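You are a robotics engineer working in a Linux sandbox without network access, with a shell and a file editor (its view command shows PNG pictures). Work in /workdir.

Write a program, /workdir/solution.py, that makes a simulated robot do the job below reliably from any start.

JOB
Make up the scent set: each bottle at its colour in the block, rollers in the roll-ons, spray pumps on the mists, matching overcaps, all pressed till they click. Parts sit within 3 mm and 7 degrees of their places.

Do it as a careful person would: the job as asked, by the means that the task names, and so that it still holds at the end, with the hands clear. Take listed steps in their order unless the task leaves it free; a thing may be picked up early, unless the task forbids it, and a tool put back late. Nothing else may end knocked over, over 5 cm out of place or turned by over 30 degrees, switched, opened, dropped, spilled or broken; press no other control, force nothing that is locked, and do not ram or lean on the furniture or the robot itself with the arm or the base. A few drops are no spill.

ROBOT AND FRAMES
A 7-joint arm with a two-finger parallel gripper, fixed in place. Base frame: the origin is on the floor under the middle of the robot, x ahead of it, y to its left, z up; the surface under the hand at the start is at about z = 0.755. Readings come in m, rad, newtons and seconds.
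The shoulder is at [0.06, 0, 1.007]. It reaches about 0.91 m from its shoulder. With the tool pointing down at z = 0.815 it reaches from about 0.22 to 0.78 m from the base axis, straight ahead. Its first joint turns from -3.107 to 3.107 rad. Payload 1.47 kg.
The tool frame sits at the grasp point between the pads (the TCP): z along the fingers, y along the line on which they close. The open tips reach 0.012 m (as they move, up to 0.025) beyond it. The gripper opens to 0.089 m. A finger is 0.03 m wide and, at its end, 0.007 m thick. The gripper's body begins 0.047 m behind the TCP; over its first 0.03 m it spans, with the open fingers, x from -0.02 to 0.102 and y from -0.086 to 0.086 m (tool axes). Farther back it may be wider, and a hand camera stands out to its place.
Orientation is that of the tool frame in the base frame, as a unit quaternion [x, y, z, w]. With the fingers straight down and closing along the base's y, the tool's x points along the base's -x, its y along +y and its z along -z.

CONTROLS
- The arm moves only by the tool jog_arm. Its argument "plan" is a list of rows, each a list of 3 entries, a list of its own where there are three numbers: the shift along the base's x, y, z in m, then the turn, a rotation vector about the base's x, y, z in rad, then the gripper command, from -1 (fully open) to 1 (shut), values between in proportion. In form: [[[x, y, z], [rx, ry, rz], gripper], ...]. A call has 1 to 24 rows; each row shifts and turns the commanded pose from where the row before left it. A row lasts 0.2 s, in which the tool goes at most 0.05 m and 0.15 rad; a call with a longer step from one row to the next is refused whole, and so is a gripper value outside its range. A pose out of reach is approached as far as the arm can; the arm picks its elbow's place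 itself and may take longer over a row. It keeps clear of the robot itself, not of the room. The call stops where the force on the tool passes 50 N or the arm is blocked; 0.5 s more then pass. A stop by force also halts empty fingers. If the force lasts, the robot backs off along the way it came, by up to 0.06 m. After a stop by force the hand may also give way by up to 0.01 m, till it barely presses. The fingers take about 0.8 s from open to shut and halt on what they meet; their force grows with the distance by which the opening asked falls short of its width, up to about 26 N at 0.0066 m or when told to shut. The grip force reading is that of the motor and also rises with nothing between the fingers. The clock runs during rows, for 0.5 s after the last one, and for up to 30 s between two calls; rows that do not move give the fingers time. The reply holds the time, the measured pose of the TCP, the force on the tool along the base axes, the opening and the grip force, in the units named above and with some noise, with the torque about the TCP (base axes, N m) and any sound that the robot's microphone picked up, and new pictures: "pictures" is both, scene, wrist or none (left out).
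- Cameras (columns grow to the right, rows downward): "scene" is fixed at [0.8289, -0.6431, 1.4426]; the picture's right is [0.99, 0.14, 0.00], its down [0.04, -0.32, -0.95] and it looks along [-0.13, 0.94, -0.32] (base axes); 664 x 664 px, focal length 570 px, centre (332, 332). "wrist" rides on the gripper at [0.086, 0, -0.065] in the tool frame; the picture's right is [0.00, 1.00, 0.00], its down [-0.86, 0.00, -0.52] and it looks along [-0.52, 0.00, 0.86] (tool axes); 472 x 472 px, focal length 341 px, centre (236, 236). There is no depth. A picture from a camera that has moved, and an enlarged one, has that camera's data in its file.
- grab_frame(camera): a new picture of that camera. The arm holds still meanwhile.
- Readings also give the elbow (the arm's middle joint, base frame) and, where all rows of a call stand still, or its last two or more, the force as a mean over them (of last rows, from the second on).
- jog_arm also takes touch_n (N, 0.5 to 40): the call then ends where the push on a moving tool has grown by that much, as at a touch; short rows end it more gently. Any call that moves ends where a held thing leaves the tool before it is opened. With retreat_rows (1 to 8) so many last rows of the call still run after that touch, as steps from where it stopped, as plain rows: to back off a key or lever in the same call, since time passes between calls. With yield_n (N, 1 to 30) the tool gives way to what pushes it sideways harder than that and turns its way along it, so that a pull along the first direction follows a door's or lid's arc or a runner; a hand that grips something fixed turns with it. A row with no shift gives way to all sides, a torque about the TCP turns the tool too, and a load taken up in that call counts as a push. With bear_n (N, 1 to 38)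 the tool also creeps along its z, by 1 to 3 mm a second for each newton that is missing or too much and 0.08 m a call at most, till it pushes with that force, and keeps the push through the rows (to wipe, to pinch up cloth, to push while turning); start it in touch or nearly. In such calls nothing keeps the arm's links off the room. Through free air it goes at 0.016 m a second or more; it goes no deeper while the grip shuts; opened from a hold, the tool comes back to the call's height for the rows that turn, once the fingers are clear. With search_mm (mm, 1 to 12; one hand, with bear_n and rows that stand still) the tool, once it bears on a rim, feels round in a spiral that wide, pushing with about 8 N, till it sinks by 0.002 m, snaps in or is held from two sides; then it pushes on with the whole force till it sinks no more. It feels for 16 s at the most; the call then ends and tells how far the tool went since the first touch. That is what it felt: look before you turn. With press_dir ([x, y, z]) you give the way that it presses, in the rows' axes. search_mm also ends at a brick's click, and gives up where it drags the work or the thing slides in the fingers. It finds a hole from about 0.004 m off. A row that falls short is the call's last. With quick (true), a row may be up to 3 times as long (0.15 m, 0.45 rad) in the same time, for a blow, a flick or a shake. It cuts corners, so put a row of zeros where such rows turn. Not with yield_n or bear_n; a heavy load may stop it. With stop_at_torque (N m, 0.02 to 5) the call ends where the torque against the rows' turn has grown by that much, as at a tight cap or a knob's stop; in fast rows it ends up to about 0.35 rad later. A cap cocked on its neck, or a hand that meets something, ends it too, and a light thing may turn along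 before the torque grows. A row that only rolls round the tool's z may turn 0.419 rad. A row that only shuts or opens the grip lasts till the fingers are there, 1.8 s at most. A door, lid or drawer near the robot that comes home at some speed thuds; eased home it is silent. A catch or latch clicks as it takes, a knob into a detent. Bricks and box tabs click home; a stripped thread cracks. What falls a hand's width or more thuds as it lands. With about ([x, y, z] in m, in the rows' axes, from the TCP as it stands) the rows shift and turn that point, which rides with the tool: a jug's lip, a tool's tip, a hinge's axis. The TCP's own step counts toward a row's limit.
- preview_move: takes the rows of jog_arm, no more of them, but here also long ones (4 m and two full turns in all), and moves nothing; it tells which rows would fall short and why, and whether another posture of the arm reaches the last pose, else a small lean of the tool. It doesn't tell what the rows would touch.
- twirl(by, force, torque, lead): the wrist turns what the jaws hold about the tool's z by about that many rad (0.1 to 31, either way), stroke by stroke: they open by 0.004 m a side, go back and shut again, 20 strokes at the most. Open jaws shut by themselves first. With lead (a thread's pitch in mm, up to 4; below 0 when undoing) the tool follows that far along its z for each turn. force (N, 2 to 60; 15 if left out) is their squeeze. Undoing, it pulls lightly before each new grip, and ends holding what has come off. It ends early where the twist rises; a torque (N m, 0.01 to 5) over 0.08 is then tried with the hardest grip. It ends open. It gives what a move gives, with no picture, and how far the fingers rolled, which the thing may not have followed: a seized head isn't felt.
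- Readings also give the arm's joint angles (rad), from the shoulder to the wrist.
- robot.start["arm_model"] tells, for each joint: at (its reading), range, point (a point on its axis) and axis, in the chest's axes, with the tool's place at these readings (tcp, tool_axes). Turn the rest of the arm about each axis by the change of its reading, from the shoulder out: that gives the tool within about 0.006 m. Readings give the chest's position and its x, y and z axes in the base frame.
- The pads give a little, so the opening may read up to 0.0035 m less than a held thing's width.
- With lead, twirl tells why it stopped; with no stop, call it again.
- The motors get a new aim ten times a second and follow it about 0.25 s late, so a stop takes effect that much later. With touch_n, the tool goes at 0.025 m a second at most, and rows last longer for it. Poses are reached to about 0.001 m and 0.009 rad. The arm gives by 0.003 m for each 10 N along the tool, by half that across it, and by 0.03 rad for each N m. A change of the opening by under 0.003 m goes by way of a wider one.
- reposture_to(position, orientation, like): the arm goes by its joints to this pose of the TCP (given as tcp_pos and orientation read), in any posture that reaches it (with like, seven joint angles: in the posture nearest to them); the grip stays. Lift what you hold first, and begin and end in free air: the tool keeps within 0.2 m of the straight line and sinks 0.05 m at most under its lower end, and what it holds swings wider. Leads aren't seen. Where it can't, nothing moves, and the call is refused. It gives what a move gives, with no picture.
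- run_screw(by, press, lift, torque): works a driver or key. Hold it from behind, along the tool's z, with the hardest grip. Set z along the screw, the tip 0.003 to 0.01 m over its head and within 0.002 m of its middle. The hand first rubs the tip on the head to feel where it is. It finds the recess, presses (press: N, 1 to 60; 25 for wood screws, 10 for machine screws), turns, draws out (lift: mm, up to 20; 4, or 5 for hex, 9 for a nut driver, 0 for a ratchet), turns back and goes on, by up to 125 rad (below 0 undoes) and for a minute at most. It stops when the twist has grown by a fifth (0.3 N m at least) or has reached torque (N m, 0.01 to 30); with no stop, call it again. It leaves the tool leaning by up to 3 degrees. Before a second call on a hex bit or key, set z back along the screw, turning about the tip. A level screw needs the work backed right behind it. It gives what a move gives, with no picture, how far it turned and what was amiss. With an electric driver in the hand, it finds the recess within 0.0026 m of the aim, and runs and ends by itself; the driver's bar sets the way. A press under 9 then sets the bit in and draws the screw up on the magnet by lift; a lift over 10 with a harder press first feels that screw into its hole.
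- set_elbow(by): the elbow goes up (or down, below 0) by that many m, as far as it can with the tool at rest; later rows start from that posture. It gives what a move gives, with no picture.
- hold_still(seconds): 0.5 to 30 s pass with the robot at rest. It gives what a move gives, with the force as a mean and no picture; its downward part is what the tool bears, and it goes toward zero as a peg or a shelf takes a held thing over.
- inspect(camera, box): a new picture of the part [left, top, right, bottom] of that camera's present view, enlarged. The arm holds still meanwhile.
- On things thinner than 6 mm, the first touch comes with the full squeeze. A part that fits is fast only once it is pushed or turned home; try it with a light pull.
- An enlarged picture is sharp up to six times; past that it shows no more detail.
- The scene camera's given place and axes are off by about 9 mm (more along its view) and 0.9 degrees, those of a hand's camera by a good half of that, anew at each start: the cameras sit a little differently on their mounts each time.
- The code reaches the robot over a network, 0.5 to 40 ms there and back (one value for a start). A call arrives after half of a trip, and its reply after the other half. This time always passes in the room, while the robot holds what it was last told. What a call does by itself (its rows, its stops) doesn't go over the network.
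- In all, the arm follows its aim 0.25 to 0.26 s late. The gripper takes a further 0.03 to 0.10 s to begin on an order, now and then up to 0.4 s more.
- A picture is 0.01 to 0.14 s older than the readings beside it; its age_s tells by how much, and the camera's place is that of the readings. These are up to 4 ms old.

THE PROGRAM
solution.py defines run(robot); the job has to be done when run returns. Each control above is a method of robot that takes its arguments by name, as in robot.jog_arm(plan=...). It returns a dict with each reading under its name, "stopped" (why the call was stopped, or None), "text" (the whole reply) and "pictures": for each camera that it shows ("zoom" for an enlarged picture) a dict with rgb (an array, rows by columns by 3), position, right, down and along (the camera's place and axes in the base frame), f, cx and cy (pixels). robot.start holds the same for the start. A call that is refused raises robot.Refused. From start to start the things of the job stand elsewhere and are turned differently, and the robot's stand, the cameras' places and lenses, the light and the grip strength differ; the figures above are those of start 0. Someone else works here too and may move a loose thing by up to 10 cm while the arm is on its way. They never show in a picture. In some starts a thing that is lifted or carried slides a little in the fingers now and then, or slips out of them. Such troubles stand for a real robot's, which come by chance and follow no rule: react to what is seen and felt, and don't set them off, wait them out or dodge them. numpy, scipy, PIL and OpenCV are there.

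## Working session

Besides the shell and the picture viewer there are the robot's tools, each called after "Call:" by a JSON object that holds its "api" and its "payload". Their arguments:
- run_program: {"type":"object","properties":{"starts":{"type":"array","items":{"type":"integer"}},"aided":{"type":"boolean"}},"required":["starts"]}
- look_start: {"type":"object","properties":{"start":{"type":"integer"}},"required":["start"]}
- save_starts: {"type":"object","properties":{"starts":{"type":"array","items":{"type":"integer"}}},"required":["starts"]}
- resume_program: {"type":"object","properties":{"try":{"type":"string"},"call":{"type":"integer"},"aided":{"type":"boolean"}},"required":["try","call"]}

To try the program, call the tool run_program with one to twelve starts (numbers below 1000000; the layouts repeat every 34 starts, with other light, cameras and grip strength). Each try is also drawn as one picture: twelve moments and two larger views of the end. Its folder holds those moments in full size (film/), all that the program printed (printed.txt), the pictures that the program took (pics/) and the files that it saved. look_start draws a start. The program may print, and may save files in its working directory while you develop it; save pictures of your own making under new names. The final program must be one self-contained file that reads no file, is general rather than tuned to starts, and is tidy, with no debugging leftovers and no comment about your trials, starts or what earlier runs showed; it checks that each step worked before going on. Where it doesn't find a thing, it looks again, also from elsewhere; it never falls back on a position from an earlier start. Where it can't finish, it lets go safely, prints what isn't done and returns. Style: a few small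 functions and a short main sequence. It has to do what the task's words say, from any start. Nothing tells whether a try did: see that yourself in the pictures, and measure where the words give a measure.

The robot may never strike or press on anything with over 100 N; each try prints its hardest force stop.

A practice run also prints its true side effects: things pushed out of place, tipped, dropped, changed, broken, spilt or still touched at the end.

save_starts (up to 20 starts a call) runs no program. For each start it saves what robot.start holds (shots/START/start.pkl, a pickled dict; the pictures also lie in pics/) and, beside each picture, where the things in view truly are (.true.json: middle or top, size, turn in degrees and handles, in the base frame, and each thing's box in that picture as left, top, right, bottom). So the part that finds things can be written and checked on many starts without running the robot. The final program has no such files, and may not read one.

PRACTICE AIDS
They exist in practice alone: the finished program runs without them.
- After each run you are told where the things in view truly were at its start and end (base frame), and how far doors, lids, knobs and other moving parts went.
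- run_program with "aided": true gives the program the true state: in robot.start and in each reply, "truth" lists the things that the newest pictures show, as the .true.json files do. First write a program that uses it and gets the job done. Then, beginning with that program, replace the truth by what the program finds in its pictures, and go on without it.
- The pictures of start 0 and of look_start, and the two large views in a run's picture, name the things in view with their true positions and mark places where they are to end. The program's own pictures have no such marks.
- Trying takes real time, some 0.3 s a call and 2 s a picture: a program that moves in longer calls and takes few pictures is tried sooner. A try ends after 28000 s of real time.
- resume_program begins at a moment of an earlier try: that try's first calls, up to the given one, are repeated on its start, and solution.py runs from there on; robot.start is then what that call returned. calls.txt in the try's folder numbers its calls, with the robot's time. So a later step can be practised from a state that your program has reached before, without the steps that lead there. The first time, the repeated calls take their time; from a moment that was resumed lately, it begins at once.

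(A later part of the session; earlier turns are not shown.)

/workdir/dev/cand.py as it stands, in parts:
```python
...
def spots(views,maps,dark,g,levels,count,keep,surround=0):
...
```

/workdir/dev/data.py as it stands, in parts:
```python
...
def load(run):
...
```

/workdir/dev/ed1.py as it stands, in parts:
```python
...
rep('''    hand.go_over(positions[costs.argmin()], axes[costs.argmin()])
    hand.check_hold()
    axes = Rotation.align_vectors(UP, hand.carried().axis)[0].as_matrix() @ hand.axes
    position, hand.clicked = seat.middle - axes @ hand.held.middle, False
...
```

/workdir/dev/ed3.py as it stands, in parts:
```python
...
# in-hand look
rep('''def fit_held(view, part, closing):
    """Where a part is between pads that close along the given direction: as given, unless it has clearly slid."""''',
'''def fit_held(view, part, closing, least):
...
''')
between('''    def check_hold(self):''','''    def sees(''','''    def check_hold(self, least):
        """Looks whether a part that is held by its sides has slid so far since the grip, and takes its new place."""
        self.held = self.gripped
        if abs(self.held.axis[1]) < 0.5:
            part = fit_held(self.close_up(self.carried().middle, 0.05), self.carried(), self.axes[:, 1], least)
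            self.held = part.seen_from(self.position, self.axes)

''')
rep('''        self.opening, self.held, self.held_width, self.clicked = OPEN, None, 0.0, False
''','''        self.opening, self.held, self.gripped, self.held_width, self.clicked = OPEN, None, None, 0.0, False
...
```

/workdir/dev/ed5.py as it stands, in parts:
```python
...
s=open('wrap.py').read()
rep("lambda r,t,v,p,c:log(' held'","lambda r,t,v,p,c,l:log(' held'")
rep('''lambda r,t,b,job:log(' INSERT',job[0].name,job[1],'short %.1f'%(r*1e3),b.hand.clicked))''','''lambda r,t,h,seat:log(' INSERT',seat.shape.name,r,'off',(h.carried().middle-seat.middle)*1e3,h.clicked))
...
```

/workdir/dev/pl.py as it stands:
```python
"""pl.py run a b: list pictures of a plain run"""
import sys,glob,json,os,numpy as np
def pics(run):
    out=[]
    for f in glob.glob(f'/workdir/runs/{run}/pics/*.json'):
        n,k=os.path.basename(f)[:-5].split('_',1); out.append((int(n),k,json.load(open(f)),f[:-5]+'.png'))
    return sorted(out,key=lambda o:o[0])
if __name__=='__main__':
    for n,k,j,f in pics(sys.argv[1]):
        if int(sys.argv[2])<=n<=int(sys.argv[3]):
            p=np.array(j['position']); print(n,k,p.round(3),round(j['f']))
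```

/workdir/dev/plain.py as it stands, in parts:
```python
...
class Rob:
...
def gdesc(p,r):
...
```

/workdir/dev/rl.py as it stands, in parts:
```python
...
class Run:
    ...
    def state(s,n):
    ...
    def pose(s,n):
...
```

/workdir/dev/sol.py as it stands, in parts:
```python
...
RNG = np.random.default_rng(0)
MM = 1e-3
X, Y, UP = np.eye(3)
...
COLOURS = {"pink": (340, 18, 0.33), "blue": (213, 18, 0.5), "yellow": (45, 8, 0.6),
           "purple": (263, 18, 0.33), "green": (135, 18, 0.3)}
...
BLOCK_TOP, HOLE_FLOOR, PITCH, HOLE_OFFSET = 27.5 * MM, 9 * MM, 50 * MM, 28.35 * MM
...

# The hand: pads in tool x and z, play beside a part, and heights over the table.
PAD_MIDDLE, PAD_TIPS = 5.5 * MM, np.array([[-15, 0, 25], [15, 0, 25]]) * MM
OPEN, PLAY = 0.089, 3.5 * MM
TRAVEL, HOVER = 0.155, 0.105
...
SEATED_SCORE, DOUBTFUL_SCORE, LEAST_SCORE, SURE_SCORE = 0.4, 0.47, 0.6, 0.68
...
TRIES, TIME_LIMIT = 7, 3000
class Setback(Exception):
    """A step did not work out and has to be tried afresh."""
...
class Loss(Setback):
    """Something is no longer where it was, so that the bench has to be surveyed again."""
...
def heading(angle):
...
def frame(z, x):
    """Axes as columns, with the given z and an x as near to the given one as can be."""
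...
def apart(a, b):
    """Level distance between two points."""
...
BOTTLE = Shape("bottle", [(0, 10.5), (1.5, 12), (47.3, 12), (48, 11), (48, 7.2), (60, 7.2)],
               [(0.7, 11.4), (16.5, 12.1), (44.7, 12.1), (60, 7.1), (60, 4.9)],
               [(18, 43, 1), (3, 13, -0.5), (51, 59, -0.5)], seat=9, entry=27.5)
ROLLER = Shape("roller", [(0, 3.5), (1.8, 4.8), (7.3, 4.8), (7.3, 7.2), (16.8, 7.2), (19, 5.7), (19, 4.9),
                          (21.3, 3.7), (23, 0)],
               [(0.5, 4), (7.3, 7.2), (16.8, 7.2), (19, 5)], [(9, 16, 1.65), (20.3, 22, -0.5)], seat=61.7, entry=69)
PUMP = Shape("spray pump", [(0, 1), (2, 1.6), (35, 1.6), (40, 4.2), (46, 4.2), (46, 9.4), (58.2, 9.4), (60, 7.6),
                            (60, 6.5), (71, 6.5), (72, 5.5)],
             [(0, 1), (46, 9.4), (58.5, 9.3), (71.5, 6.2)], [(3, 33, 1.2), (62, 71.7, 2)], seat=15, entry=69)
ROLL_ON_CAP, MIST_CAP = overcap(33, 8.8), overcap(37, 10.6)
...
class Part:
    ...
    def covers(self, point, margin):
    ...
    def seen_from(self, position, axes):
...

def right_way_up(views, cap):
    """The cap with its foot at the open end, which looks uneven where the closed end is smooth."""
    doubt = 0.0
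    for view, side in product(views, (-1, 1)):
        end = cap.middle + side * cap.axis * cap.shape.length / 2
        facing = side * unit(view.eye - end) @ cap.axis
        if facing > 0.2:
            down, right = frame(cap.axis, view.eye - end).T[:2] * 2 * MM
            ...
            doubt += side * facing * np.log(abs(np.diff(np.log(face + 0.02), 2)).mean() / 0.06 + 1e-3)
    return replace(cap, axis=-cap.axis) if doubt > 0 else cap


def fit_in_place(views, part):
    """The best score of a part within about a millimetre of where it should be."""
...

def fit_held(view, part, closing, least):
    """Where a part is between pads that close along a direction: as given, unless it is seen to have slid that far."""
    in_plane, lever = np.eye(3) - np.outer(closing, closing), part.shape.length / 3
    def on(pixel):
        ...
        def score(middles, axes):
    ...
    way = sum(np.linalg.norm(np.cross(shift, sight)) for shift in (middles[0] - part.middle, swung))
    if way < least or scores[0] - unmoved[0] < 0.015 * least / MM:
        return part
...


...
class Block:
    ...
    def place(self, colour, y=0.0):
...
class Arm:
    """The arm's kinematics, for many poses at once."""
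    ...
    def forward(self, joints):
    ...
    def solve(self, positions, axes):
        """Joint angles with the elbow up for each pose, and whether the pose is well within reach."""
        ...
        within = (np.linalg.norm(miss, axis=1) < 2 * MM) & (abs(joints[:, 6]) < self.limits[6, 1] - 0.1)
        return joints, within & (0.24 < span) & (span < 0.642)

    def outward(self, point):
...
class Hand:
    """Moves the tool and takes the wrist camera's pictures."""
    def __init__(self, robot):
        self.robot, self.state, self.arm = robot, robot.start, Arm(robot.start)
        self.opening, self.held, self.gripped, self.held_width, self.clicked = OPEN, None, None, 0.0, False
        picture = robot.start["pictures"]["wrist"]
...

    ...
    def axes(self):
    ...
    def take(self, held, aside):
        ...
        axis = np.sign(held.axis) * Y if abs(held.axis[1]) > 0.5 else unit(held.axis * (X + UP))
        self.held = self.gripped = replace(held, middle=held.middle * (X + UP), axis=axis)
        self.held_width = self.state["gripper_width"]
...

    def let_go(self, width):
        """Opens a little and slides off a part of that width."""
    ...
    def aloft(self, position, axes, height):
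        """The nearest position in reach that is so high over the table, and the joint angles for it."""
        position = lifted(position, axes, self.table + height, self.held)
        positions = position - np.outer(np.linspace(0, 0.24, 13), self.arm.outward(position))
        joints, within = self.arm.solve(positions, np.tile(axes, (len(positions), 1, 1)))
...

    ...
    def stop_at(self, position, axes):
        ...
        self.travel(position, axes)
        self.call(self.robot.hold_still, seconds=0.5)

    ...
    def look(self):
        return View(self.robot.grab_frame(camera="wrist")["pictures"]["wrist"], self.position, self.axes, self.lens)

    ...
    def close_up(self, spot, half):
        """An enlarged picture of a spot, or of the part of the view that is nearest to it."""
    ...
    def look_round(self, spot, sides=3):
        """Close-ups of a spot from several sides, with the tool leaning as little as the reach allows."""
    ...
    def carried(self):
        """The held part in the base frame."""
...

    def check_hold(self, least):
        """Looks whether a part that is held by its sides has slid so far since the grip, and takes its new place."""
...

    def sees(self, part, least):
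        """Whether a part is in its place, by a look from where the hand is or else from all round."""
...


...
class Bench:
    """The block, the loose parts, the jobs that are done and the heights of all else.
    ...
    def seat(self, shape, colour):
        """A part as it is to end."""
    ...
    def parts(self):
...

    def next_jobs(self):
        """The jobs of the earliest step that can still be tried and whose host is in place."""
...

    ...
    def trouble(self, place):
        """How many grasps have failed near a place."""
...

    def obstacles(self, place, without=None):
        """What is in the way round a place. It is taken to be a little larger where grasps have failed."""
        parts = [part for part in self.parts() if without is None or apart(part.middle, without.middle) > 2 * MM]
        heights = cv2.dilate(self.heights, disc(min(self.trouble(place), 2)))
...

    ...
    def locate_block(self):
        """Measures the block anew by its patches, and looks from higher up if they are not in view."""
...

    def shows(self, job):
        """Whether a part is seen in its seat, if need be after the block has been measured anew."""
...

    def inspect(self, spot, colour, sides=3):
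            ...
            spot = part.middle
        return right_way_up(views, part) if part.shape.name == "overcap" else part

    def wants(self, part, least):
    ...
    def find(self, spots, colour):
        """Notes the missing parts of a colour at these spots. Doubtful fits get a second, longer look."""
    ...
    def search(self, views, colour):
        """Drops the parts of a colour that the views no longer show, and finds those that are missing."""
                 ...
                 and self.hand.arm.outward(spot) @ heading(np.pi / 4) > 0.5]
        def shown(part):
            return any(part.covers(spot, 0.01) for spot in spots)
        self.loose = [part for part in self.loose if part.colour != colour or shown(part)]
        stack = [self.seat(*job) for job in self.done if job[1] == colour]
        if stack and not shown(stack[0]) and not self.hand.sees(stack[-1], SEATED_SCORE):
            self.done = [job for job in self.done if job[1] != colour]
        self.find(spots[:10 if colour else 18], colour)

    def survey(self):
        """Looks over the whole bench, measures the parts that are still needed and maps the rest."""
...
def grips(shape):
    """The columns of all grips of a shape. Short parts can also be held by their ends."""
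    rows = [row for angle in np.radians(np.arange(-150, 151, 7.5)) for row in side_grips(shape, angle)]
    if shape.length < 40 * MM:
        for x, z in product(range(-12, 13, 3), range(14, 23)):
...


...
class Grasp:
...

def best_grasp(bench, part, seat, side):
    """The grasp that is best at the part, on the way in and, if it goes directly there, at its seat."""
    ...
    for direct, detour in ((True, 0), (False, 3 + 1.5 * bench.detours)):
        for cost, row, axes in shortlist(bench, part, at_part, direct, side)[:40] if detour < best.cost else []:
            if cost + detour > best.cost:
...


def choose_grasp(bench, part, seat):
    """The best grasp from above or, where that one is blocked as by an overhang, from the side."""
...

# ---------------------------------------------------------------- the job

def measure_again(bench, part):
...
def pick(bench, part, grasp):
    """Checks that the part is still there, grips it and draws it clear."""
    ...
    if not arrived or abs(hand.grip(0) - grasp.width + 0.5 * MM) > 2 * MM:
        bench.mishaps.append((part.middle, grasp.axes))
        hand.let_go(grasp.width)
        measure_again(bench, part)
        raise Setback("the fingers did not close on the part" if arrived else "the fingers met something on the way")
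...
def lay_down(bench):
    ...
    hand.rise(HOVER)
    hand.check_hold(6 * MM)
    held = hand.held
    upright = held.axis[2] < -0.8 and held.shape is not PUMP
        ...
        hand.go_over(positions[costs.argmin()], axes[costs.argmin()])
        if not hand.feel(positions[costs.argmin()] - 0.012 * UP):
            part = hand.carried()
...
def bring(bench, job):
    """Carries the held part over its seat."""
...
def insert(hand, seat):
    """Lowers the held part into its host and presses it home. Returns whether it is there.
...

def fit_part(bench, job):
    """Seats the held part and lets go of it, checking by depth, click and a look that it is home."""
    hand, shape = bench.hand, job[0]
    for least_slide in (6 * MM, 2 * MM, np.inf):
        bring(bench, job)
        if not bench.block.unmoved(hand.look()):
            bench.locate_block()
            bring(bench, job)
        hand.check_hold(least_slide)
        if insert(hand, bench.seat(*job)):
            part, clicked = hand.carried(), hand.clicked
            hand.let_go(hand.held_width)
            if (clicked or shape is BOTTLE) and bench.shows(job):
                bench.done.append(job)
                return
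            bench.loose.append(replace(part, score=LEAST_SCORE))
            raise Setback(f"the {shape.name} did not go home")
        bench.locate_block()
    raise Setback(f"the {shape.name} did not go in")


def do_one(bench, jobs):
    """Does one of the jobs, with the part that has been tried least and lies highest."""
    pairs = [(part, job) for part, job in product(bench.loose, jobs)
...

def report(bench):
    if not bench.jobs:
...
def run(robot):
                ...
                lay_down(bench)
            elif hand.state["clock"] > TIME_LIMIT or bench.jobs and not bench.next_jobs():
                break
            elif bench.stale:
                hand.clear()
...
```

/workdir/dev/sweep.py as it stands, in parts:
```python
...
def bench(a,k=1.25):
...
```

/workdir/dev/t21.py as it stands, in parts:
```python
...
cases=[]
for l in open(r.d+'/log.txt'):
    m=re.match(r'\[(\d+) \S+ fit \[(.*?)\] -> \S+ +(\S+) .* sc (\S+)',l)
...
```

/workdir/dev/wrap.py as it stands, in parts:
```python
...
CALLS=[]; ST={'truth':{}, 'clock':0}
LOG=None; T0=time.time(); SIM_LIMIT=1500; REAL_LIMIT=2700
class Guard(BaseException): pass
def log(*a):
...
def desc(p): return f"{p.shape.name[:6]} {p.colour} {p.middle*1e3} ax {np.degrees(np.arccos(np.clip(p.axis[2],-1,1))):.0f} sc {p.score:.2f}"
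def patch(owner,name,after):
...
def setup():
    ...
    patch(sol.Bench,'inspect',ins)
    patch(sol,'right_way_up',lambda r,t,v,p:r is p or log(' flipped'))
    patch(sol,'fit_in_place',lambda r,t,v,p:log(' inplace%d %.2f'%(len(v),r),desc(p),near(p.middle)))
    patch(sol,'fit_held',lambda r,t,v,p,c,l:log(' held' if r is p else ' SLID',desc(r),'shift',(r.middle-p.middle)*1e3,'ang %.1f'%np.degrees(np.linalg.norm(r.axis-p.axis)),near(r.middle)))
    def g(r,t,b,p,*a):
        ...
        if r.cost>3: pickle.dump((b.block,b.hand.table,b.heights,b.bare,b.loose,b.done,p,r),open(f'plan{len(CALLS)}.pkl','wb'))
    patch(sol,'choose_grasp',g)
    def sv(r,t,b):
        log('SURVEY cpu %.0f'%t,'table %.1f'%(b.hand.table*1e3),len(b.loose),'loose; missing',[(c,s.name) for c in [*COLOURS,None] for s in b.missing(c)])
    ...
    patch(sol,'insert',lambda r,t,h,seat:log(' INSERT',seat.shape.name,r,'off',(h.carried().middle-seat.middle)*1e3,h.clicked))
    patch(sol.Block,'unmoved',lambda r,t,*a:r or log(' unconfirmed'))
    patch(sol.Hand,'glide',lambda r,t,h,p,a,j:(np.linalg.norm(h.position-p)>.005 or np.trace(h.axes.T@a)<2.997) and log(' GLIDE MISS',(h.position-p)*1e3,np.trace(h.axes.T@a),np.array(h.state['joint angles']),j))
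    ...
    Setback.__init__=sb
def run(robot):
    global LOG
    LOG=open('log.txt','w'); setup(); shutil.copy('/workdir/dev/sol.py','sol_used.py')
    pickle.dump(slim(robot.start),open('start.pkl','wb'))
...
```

View /tmp/m.png

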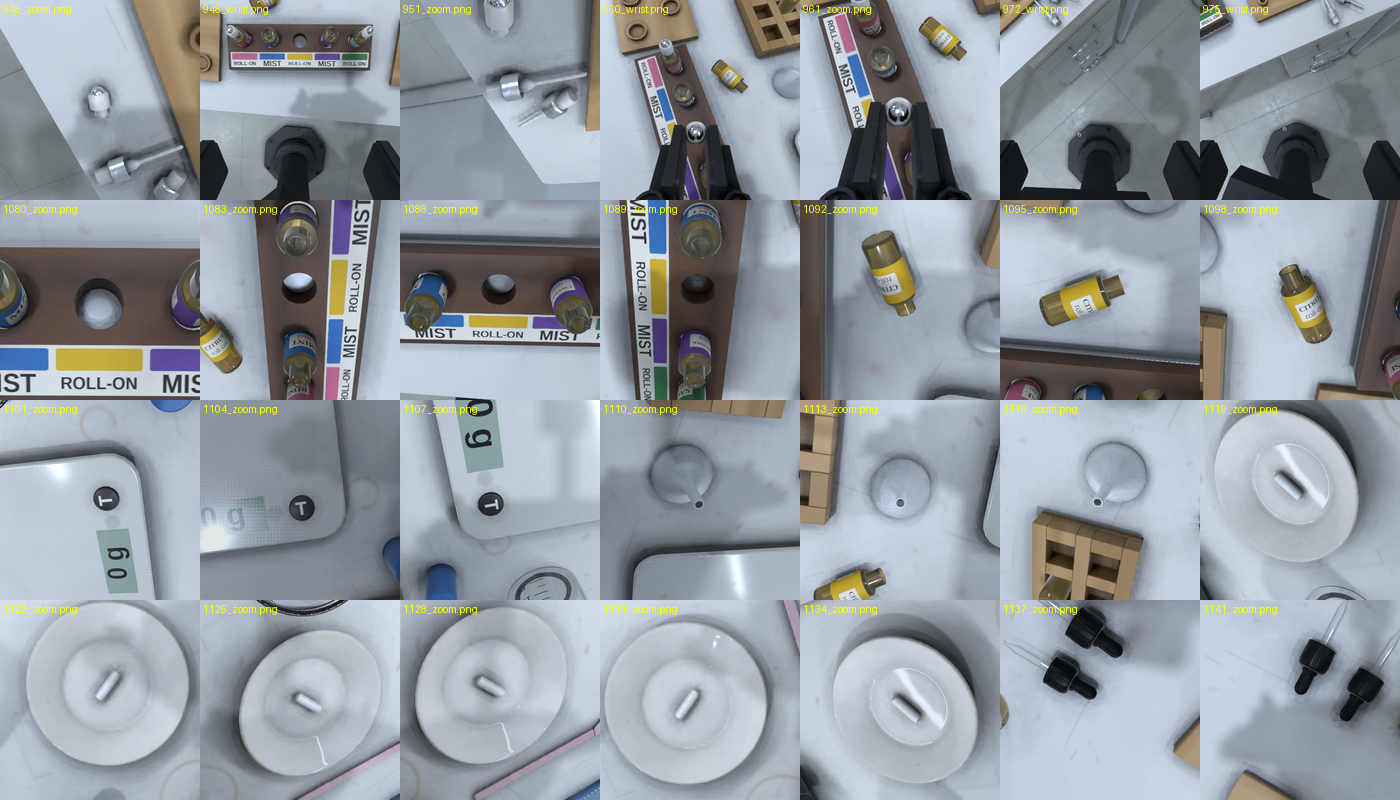

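```bash
cd /workdir/dev; cat ../runs/01[4-9]_*/log.txt | grep -c unconfirmed; cat > ed13.py <<'E'
s=open('sol_v8.py').read()
def rep(a,b):
    global s
    assert s.count(a)==1,(s.count(a),a)
    s=s.replace(a,b)
def between(a,b,new):
    global s
    i=s.index(a); j=s.index(b,i); s=s[:i]+new+s[j:]

# open end of a cap
rep('''def right_way_up(views, cap):
    """The cap with its foot at the open end, which looks uneven where the closed end is smooth."""''',
'''def wrong_way_round(views, cap):
    """How strongly the views say that a cap is open at its top: the open end looks uneven, the closed one smooth."""''')
rep("    return replace(cap, axis=-cap.axis) if doubt > 0 else cap\n","    return doubt\n")
rep('''        return right_way_up(views, part) if part.shape.name == "overcap" else part
''','''        return self.right_way_round(views, part) if part.shape.name == "overcap" else part

    def right_way_round(self, views, cap):
        """The cap with its foot at the open end. If the views leave that unclear, more are taken."""
        if cap.score > DOUBTFUL_SCORE and abs(wrong_way_round(views, cap)) < 0.5:
            views = [*views, *self.hand.look_round(cap.middle, 6)]
        return replace(cap, axis=-cap.axis) if wrong_way_round(views, cap) > 0 else cap
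''')

# in-hand look
rep('''def fit_held(view, part, closing, least):
    """Where a part is between pads that close along a direction: as given, unless it is seen to have slid that far."""''',
'''def fit_held(view, part, closing):
    """Where a part is between pads that close along a direction: as given, unless it has clearly slid."""''')
rep("    if way < least or scores[0] - unmoved[0] < 0.015 * least / MM:","    if way < 6 * MM or scores[0] - unmoved[0] < 0.09:")
between("    def check_hold(self, least):","    def sees(",'''    def check_hold(self):
        """Looks whether a long part has slid, and takes its new place. Too little shows of a short one."""
        if self.held.shape.length > SHORT:
            part = fit_held(self.close_up(self.carried().middle, 0.05), self.carried(), self.axes[:, 1])
            self.held = part.seen_from(self.position, self.axes)

''')
rep("self.opening, self.held, self.gripped, self.held_width, self.clicked = OPEN, None, None, 0.0, False",
    "self.opening, self.held, self.held_width, self.clicked = OPEN, None, 0.0, False")
rep("self.held = self.gripped = replace(","self.held = replace(")
rep("    if shape.length < 40 * MM:","    if shape.length < SHORT:")
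rep('''# The hand: pads in tool x and z, play beside a part, and heights over the table.''',
    '''# The hand: pads in tool x and z, play beside a part, length that the pads cover, and heights over the table.''')
rep("OPEN, PLAY = 0.089, 3.5 * MM","OPEN, PLAY, SHORT = 0.089, 3.5 * MM, 40 * MM")

# reach
rep('''        return joints, within & (0.24 < span) & (span < 0.642)''',
    '''        return joints, within & (0.24 < span) & (span < 0.642) & (apart(pivots[:, 5], self.shoulder) > 0.1)''')
rep('''        positions = position - np.outer(np.linspace(0, 0.24, 13), self.arm.outward(position))''',
    '''        positions = position + np.outer(np.r_[0:0.05:0.02, -0.02:-0.25:-0.02], self.arm.outward(position))''')

# obstacles without several parts
rep('''    def obstacles(self, place, without=None):''','''    def obstacles(self, place, *without):''')
rep('''        parts = [part for part in self.parts() if without is None or apart(part.middle, without.middle) > 2 * MM]''',
    '''        parts = [part for part in self.parts() if all(apart(part.middle, other.middle) > 2 * MM for other in without)]''')

# hosts
rep('''    def next_jobs(self):''','''    def stack(self, colour):
        """The parts that have been seated at a colour, from the top down."""
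        return [self.seat(*job) for job in reversed(self.jobs) if job in self.done and job[1] == colour]

    def next_jobs(self):''')
rep('''    def shows(self, job):''','''    def check_block(self, colours):
        """Measures the block anew and makes sure that these bottles, with all that has clicked on, are still in it."""
        self.locate_block()
        for colour in colours:
            seen = (self.hand.sees(part, SEATED_SCORE) for part in self.stack(colour))
            if (BOTTLE, colour) in self.done and not any(seen):
                self.done.remove((BOTTLE, colour))
                raise Loss(f"the {colour} bottle is no longer in the block")

    def unmoved(self, colour):
        """Whether a look from where the hand is shows a patch, or what stands at a colour, in its place."""
        view = self.hand.look()
        return self.block.unmoved(view) or any(fit_in_place([view], part) > LEAST_SCORE for part in self.stack(colour))

    def shows(self, job):''')
between('''        def shown(part):''','''        self.find(spots[:10''','''        self.loose = [part for part in self.loose
                      if part.colour != colour or any(part.covers(spot, 0.01) for spot in spots)]
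''')

# grasps
between('''def best_grasp(''','''        for cost, row, axes in shortlist''','''def best_grasp(bench, part, seat, side, *without):
    """The grasp that is best at the part, on the way in and, if it goes directly there, at its seat."""
    middles, held_axes, widths = grips(part.shape)[:3]
    at_part, at_seat = bench.obstacles(part.middle, part, *without), seat and bench.obstacles(seat.middle, seat)
    best = Grasp(np.inf)
    for direct, detour in ((True, 0 if seat else np.inf), (False, 3 + 1.5 * bench.detours)):
''')
rep('''# ---------------------------------------------------------------- the job
''','''def neighbour_in_the_way(bench, part, seat, grasp):
    """A part that makes this grasp a much poorer one and is itself easy to move aside, with the grasp for that."""
    for other in bench.loose if grasp.blocked or bench.trouble(part.middle) else []:
        if other is not part and other.covers(part.middle, 0.06):
            aside = best_grasp(bench, other, None, 0)
            if not aside.blocked and best_grasp(bench, part, seat, 0, other).cost < grasp.cost - 2:
                return other, aside
    return None


# ---------------------------------------------------------------- the job
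''')
rep('''        bench.mishaps.append((part.middle, grasp.axes))
''','''        bench.mishaps.append((part.middle, grasp.axes))
        bench.stale = bench.trouble(part.middle) % 3 == 0
''')
rep("    hand.check_hold(6 * MM)\n","    hand.check_hold()\n")
rep("positions[costs.argmin()] - 0.012 * UP","positions[costs.argmin()] - 0.02 * UP")
between('''def fit_part(''','''def do_one(''','''def fit_part(bench, job):
    """Seats the held part and lets go of it, checking by depth, click and a look that it is home."""
    hand, (shape, colour) = bench.hand, job
    bring(bench, job)
    if not bench.unmoved(colour):
        bench.locate_block()
        bring(bench, job)
    hand.check_hold()
    if not insert(hand, bench.seat(*job)):
        raise Setback(f"the {shape.name} did not go in")
    part, home = hand.carried(), hand.clicked or shape is BOTTLE
    hand.let_go(hand.held_width)
    if not (home and bench.shows(job)):
        bench.loose.append(replace(part, score=LEAST_SCORE))
        raise Setback(f"the {shape.name} did not go home")
    bench.done.append(job)


''')
between('''    bench.locate_block()
    grasp = choose_grasp''','''def report(''','''    bench.check_block([job[1]])
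    grasp = choose_grasp(bench, part, bench.seat(*job))
    if neighbour := neighbour_in_the_way(bench, part, bench.seat(*job), grasp):
        pick(bench, *neighbour)
        return
    pick(bench, part, grasp)
    bench.detours = 0 if grasp.direct else bench.detours + 1
    if grasp.direct:
        fit_part(bench, job)


''')
rep('''    """Does one of the jobs, with the part that has been tried least and lies highest."""''',
'''    """Works on one of the jobs, with the part that has been tried least and lies highest.

    It may end with a part in the hand that is to be laid down.
    """''')
rep('''            elif hand.state["clock"] > TIME_LIMIT or bench.jobs and not bench.next_jobs():
                break
''','''            elif hand.state["clock"] > TIME_LIMIT:
                break
            elif bench.jobs and not bench.next_jobs():
                bench.check_block(COLOURS)
                break
''')
open('sol.py','w').write(s)
E
python3 ed13.py && awk 'length>120' sol.py; python3 -m pyflakes sol.py 2>/dev/null
cat > t75.py <<'E'
"""host scores in wide views: at the station and over the seat; present against absent"""
from plain import *
import re
res={}
for d in sorted(glob.glob('/workdir/runs/019_start*'))[:8]:
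    r=Run(os.path.basename(d)); block,table,heights,bare,loose,done,lens=r.survey(r.surveys[0])
    rob=Rob(); rob.start=r.start; h=Hand(rob); h.table=table; b=Bench(h); b.block=block
    seated={}
    ev=[]
    for l in open(d+'/log.txt'):
        m=re.match(r'\[(\d+) .*INSERT (.*) True off',l)
        if m:
            n=int(m[1]); p=r.pose(n)[0]; ev.append((n,m[2]))
    L=open(d+'/log.txt').read().split('\n'); jobs=[]
    for i,l in enumerate(L):
        if 'INSERT' in l:
            n=int(l[1:].split()[0]); q=next(x for x in L[i:] if 'inplace' in x); pos=np.array(re.search(r'\w \[([^\]]*)\]',q[10:])[1].split(),float)*1e-3
            col=min(COLOURS,key=lambda c:apart(block.place(c,HOLE_OFFSET),pos)); nm=l.split('INSERT ')[1].split()[0]
            sh={'bottle':BOTTLE,'roller':ROLLER,'spray':PUMP}.get(nm) or (MIST_CAP if col in('blue','purple') else ROLL_ON_CAP)
            jobs.append((n,sh,col))
    for n,sh,col in jobs:
        g=[i+1 for i,c in enumerate(r.calls[:n]) if c[0]=='grab_frame']; over=g[-1]; st=next(i for i in g[::-1] if r.calls[i-2][0]=='hold_still')
        stack=[s for m,s,c in jobs if c==col and m<n]
        for nm,k in (('station',st),('over',over)):
            v=r.view(k)
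            res.setdefault((nm,'absent',sh.name),[]).append(fit_in_place([v],b.seat(sh,col)))
            for s in stack:
                p=b.seat(s,col); res.setdefault((nm,'present',s.name,len(stack)),[]).append(fit_in_place([v],p))
                if nm=='over': res.setdefault((nm,'moved5',s.name),[]).append(fit_in_place([v],replace(p,middle=p.middle+0.005*heading(RNG.uniform(0,6.28)))))
for k in sorted(res): print(k,len(res[k]),np.percentile(res[k],[0,10,50,90,100]).round(2).tolist())
E
time python3 t75.py
```

```text
43
('over', 'absent', 'bottle') 40 [0.01, 0.09, 0.15, 0.21, 0.24]
('over', 'absent', 'overcap') 40 [0.03, 0.06, 0.1, 0.15, 0.3]
('over', 'absent', 'roller') 24 [-0.04, 0.03, 0.09, 0.14, 0.17]
('over', 'absent', 'spray pump') 16 [0.03, 0.11, 0.15, 0.37, 0.5]
('over', 'moved5', 'bottle') 80 [0.01, 0.1, 0.19, 0.3, 0.43]
('over', 'moved5', 'roller') 24 [0.06, 0.11, 0.21, 0.37, 0.41]
('over', 'moved5', 'spray pump') 16 [0.08, 0.14, 0.24, 0.38, 0.43]
('over', 'present', 'bottle', 1) 40 [0.2, 0.36, 0.53, 0.62, 0.73]
('over', 'present', 'bottle', 2) 40 [0.04, 0.39, 0.47, 0.55, 0.66]
('over', 'present', 'roller', 2) 24 [0.09, 0.34, 0.7, 0.74, 0.79]
('over', 'present', 'spray pump', 2) 16 [0.4, 0.49, 0.56, 0.6, 0.65]
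('station', 'absent', 'bottle') 40 [0.09, 0.11, 0.14, 0.17, 0.18]
('station', 'absent', 'overcap') 40 [0.03, 0.06, 0.12, 0.15, 0.17]
('station', 'absent', 'roller') 24 [0.11, 0.13, 0.19, 0.34, 0.37]
('station', 'absent', 'spray pump') 16 [0.12, 0.12, 0.15, 0.18, 0.22]
('station', 'present', 'bottle', 1) 40 [0.35, 0.39, 0.45, 0.5, 0.51]
('station', 'present', 'bottle', 2) 40 [0.26, 0.32, 0.39, 0.45, 0.53]
('station', 'present', 'roller', 2) 24 [0.61, 0.68, 0.76, 0.81, 0.86]
('station', 'present', 'spray pump', 2) 16 [0.65, 0.68, 0.74, 0.76, 0.77]
real	0m11.446s
user	0m11.280s
sys	0m0.216s
```

```bash
cd /workdir/dev; python3 - <<'E'
s=open('sol.py').read()
a='''        view = self.hand.look()
        return self.block.unmoved(view) or any(fit_in_place([view], part) > LEAST_SCORE for part in self.stack(colour))
'''
b='''        view = self.hand.look()
        seen = (fit_in_place([view], part) > DOUBTFUL_SCORE for part in self.stack(colour))
        return self.block.unmoved(view) or any(seen)
'''
assert a in s; open('sol.py','w').write(s.replace(a,b))
w=open('wrap.py').read()
w=w.replace("    patch(sol,'right_way_up',lambda r,t,v,p:r is p or log(' flipped'))","    patch(sol,'wrong_way_round',lambda r,t,v,p:r>-0.5 and p.score>.47 and log(' OPENEND %.2f'%r,len(v),desc(p)))")
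w=w.replace("lambda r,t,v,p,c,l:log(' held'","lambda r,t,v,p,c:log(' held'")
w=w.replace("patch(sol.Block,'unmoved'","patch(sol.Bench,'unmoved'")
w=w.replace("    patch(sol,'choose_grasp',g)","    patch(sol,'choose_grasp',g)\n    patch(sol,'neighbour_in_the_way',lambda r,t,b,*a:r and (log('NEIGHBOUR'),g(r[1],t,b,r[0])))")
open('wrap.py','w').write(w)
E
cat > t76.py <<'E'
from plain import *
import time
np.set_printoptions(precision=2)
fix=lambda s:next(o for o in (BOTTLE,ROLLER,PUMP,ROLL_ON_CAP,MIST_CAP) if o.name==s.name and abs(o.length-s.length)<1e-4)
r=Run('019_start278'); rob=Rob(); rob.start=r.start; h=Hand(rob); h.table=.7544; h.lens=r.lens
for ang in (-1.2,0,20,60,95):
    bearing=heading(np.radians(ang)); eye=np.append((h.arm.shoulder+0.36*bearing)[:2],h.table+.33)
    axes=frame(-UP,np.cross(bearing,UP))@h.camera['axes'].T; p=eye-axes@h.lens.eye
    g,j=h.aloft(p,axes,TRAVEL); print(ang,(g-p)*1e3,j)
mins=[]
for d in sorted(glob.glob('/workdir/runs/01[69]_start*')):
    r=Run(os.path.basename(d)); arm=Arm(r.start)
    J=np.array([c[2]['joint angles'] for c in r.calls if 'joint angles' in c[2]]); pv=arm.forward(J)[2]
    mins.append((round(apart(pv[:,5],arm.shoulder).min(),3),J[:,1].min()))
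print(np.array(mins).T)
for f in sorted(glob.glob('/workdir/runs/01[4569]_start*/plan*.pkl')):
    block,table,heights,bare,loose,done,p,g=pickle.load(open(f,'rb'))
    if g.cost<5: continue
    for q in loose: q.shape=fix(q.shape)
    rob.start=pickle.load(open(os.path.dirname(f)+'/start.pkl','rb')); h=Hand(rob); h.table=table; b=Bench(h)
    b.block,b.heights,b.bare,b.loose,b.done=block,heights,bare,loose,[(fix(s),c) for s,c in done]
    col=p.colour or next(c for c in (('blue','purple') if p.shape is PUMP else ('pink','yellow','green')) if (p.shape,c) not in b.done)
    seat=b.seat(p.shape,col); g=choose_grasp(b,p,seat); t=time.time(); n=neighbour_in_the_way(b,p,seat,g)
    print(f[14:-4],p.shape.name,gdesc(p,g)[:28],g.blocked,'| %.1fs'%(time.time()-t),n and (n[0].shape.name,n[0].colour,gdesc(*n)))
E
time python3 t76.py
```

```text
-1.2 [0. 0. 0.] [-0.02 -1.04 -0.    2.9   0.    0.74  0.  ]
0 [0. 0. 0.] [ 0.01 -1.04 -0.    2.9   0.    0.74  0.  ]
20 [0. 0. 0.] [ 0.35 -1.04 -0.    2.9   0.    0.74  0.  ]
60 [0. 0. 0.] [ 1.05 -1.04 -0.    2.9   0.    0.74  0.  ]
95 [0. 0. 0.] [ 1.66 -1.04 -0.    2.9   0.    0.74  0.  ]
[[ 0.13  0.13  0.13  0.13  0.13  0.13  0.13  0.12  0.13  0.13  0.13  0.13  0.04  0.13  0.13  0.13  0.12  0.13  0.13  0.13  0.13  0.13  0.13  0.13]
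 [-1.01 -1.01 -1.01 -1.01 -1.02 -1.02 -1.02 -1.03 -1.02 -1.02 -1.01 -1.02 -1.98 -1.02 -1.01 -1.02 -1.02 -1.01 -1.01 -1.02 -1.01 -1.02 -1.02 -1.01]]
014_start69/plan491 spray pump cost 5.76 RESTAGE w 13 tilt  False | 0.0s None
014_start90/plan499 spray pump cost 5.17 RESTAGE w 13 tilt  False | 0.0s None
014_start91/plan485 spray pump cost 5.22 RESTAGE w 3 tilt 8 False | 0.0s None
015_start102/plan557 roller cost 6.62 RESTAGE SIDEw 23 t True | 0.0s None
015_start102/plan579 roller cost 6.38 RESTAGE SIDEw 23 t True | 0.0s None
015_start102/plan600 roller cost 6.39 RESTAGE SIDEw 23 t True | 0.0s None
015_start107/plan360 bottle cost 6.65 RESTAGE w 24 tilt  False | 0.0s None
015_start114/plan532 spray pump cost 3.60 RESTAGE w 3 tilt 0 False | 0.0s None
015_start114/plan555 spray pump cost 3.60 RESTAGE w 3 tilt 0 False | 0.0s None
015_start114/plan577 spray pump cost 3.60 RESTAGE w 3 tilt 0 False | 0.0s None
015_start114/plan601 spray pump cost 3.60 RESTAGE w 3 tilt 0 False | 0.0s None
015_start114/plan625 spray pump cost 3.60 RESTAGE w 3 tilt 0 False | 0.0s None
015_start114/plan648 spray pump cost 3.60 RESTAGE w 3 tilt 0 False | 0.0s None
015_start118/plan565 spray pump cost 8.32 RESTAGE w 3 tilt 1 True | 1.3s ('overcap', 'pink', 'cost 3.05 RESTAGE w 25 tilt 0 roll 0 a 0 [-8.   0.  11.5] blocked False')
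015_start128/plan481 spray pump cost 5.44 RESTAGE w 3 tilt 0 False | 0.0s None
016_start136/plan575 roller cost 6.49 RESTAGE SIDEw 23 t True | 0.0s None
016_start136/plan627 roller cost 6.69 RESTAGE SIDEw 23 t True | 0.0s None
016_start137/plan656 spray pump cost 5.76 RESTAGE w 13 tilt  False | 0.0s None
016_start151/plan490 spray pump cost 5.09 RESTAGE w 3 tilt 0 False | 0.0s None
016_start159/plan450 spray pump cost 5.09 RESTAGE w 3 tilt 1 False | 0.0s None
016_start160/plan478 spray pump cost 3.64 RESTAGE w 3 tilt 1 False | 0.0s None
016_start170/plan567 roller cost 5.58 RESTAGE SIDEw 23 t True | 0.0s None
019_start288/plan515 spray pump cost 9.17 RESTAGE w 3 tilt 1 True | 1.3s ('overcap', 'pink', 'cost 3.04 RESTAGE w 25 tilt 0 roll 0 a 0 [-7.   0.  10.5] blocked False')
019_start295/plan462 spray pump cost 5.76 RESTAGE w 3 tilt 1 False | 0.0s None
019_start298/plan611 spray pump cost 5.44 RESTAGE w 3 tilt 0 False | 0.0s None
real	0m43.311s
user	0m40.243s
sys	0m2.146s
```

```bash
cd /workdir/dev; cat > t77.py <<'E'
from plain import *
import sol_v8
r=Run('019_start278'); rob=Rob(); rob.start=r.start
for M in (sol_v8,sol):
    h=M.Hand(rob); h.table=r.survey(r.surveys[0])[1]; h.lens=r.lens; out=[]
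    for ang in np.arange(-4,100,1.3):
        bearing=heading(np.radians(ang)); eye=np.append((h.arm.shoulder+0.36*bearing)[:2],h.table+.33)
        axes=frame(-UP,np.cross(bearing,UP))@h.camera['axes'].T; p=eye-axes@h.lens.eye
        g,j=h.aloft(p,axes,TRAVEL); out.append(round((g-p)@bearing*1e3))
    kw=r.calls[487][1]; A=Rotation.from_quat(kw['orientation']).as_matrix(); p=np.array(kw['position']); p0=p+0.22*h.arm.outward(p)
    print(Counter(out),p0*1e3,h.aloft(p0,A,TRAVEL)[0]*1e3)
    P=p0-np.outer(np.arange(-2,6)*.01,h.arm.outward(p)); J,w=h.arm.solve(P,np.tile(A,(len(P),1,1))); print(w,(np.linalg.norm(h.arm.forward(J)[2][:,5]-h.arm.shoulder,axis=1)*1e3),np.linalg.norm(h.arm.forward(J)[0]-P,axis=1)*1e3)
E
python3 t77.py
python3 - <<'E'
w=open('wrap.py').read()
w=w.replace("def run(robot):",'''INJECT={(282,403):'roller cap',(367,434):'bottle pump',(471,417):'roller2 cap2 flip',(344,493):'bottle2 pump2 roller3'}
def inject(robot):
    t=[o for o in robot.start.get('truth',[]) if 'scent block' in o['name']]
    todo=set(next((v for k,v in INJECT.items() if t and np.abs(np.array(t[0]['centre'][:2])*1e3-k).max()<1.5),'').split())
    if not todo: return
    global SIM_LIMIT; SIM_LIMIT=1900
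    ins=sol.insert
    OFF={'roller':('roller',[7,0,0]),'roller2':('roller',[2,0,14]),'roller3':('roller',[-4,0,-4]),'cap':('overcap',[9,0,0]),'cap2':('overcap',[-5,0,-4]),'pump':('spray pump',[7,0,0]),'pump2':('spray pump',[-4,0,-4]),'bottle2':('bottle',[8,0,0])}
    def insert(h,seat):
        for k in sorted(todo):
            if k in OFF and OFF[k][0]==seat.shape.name:
                todo.remove(k); log('INJECT',k); h.held=replace(h.held,middle=h.held.middle+np.array(OFF[k][1])*MM); break
        return ins(h,seat)
    sol.insert=insert
    do=sol.do_one
    def do_one(b,jobs):
        if 'bottle' in todo:
            todo.remove('bottle'); log('INJECT bottle'); b.done.append((BOTTLE,'yellow')); b.loose=[p for p in b.loose if not(p.shape is BOTTLE and p.colour=='yellow')]; return
        if 'flip' in todo:
            todo.remove('flip'); p=next(p for p in b.loose if p.shape is MIST_CAP and abs(p.axis[2])<.3); p.axis=-p.axis; log('INJECT flip',p.colour)
        return do(b,jobs)
    sol.do_one=do_one
def run(robot):''').replace("setup(); shutil","setup(); inject(robot); shutil")
open('wrap.py','w').write(w)
E
sed -i 's/REAL_LIMIT=2700/REAL_LIMIT=3000/' wrap.py; cp sol.py sol_v9.py; python3 -c "import wrap"; cat ../solution.py
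```

```text
Counter({0: 79, -220: 1}) [ 377.6   -2.1 1005.3] [ 157.6   -0.6 1005.3]
[False False False False False False False False] [223.5 217.2 211.1 205.4 199.9 194.9 190.2 186. ] [0. 0. 0. 0. 0. 0. 0. 0.]
Counter({0: 80}) [ 377.6   -2.1 1005.3] [ 377.6   -2.1 1005.3]
[False False False False False False False False] [223.5 217.2 211.1 205.4 199.9 194.9 190.2 186. ] [0. 0. 0. 0. 0. 0. 0. 0.]
import sys; sys.path.insert(0,'/workdir/dev')
from wrap import run
```

```bash
cd /workdir/dev; python3 - <<'E'
s=open('sol.py').read()
a='position + np.outer(np.r_[0:0.05:0.02, -0.02:-0.25:-0.02], self.arm.outward(position))'
assert a in s
open('sol.py','w').write(s.replace(a,'position - np.outer(np.linspace(0, 0.24, 13), self.arm.outward(position))'))
E
python3 t77.py | tail -2; cp sol.py sol_v9.py
```

```text
Counter({0: 80}) [ 377.6   -2.1 1005.3] [ 377.6   -2.1 1005.3]
[False False False False False False False False] [223.5 217.2 211.1 205.4 199.9 194.9 190.2 186. ] [0. 0. 0. 0. 0. 0. 0. 0.]
```

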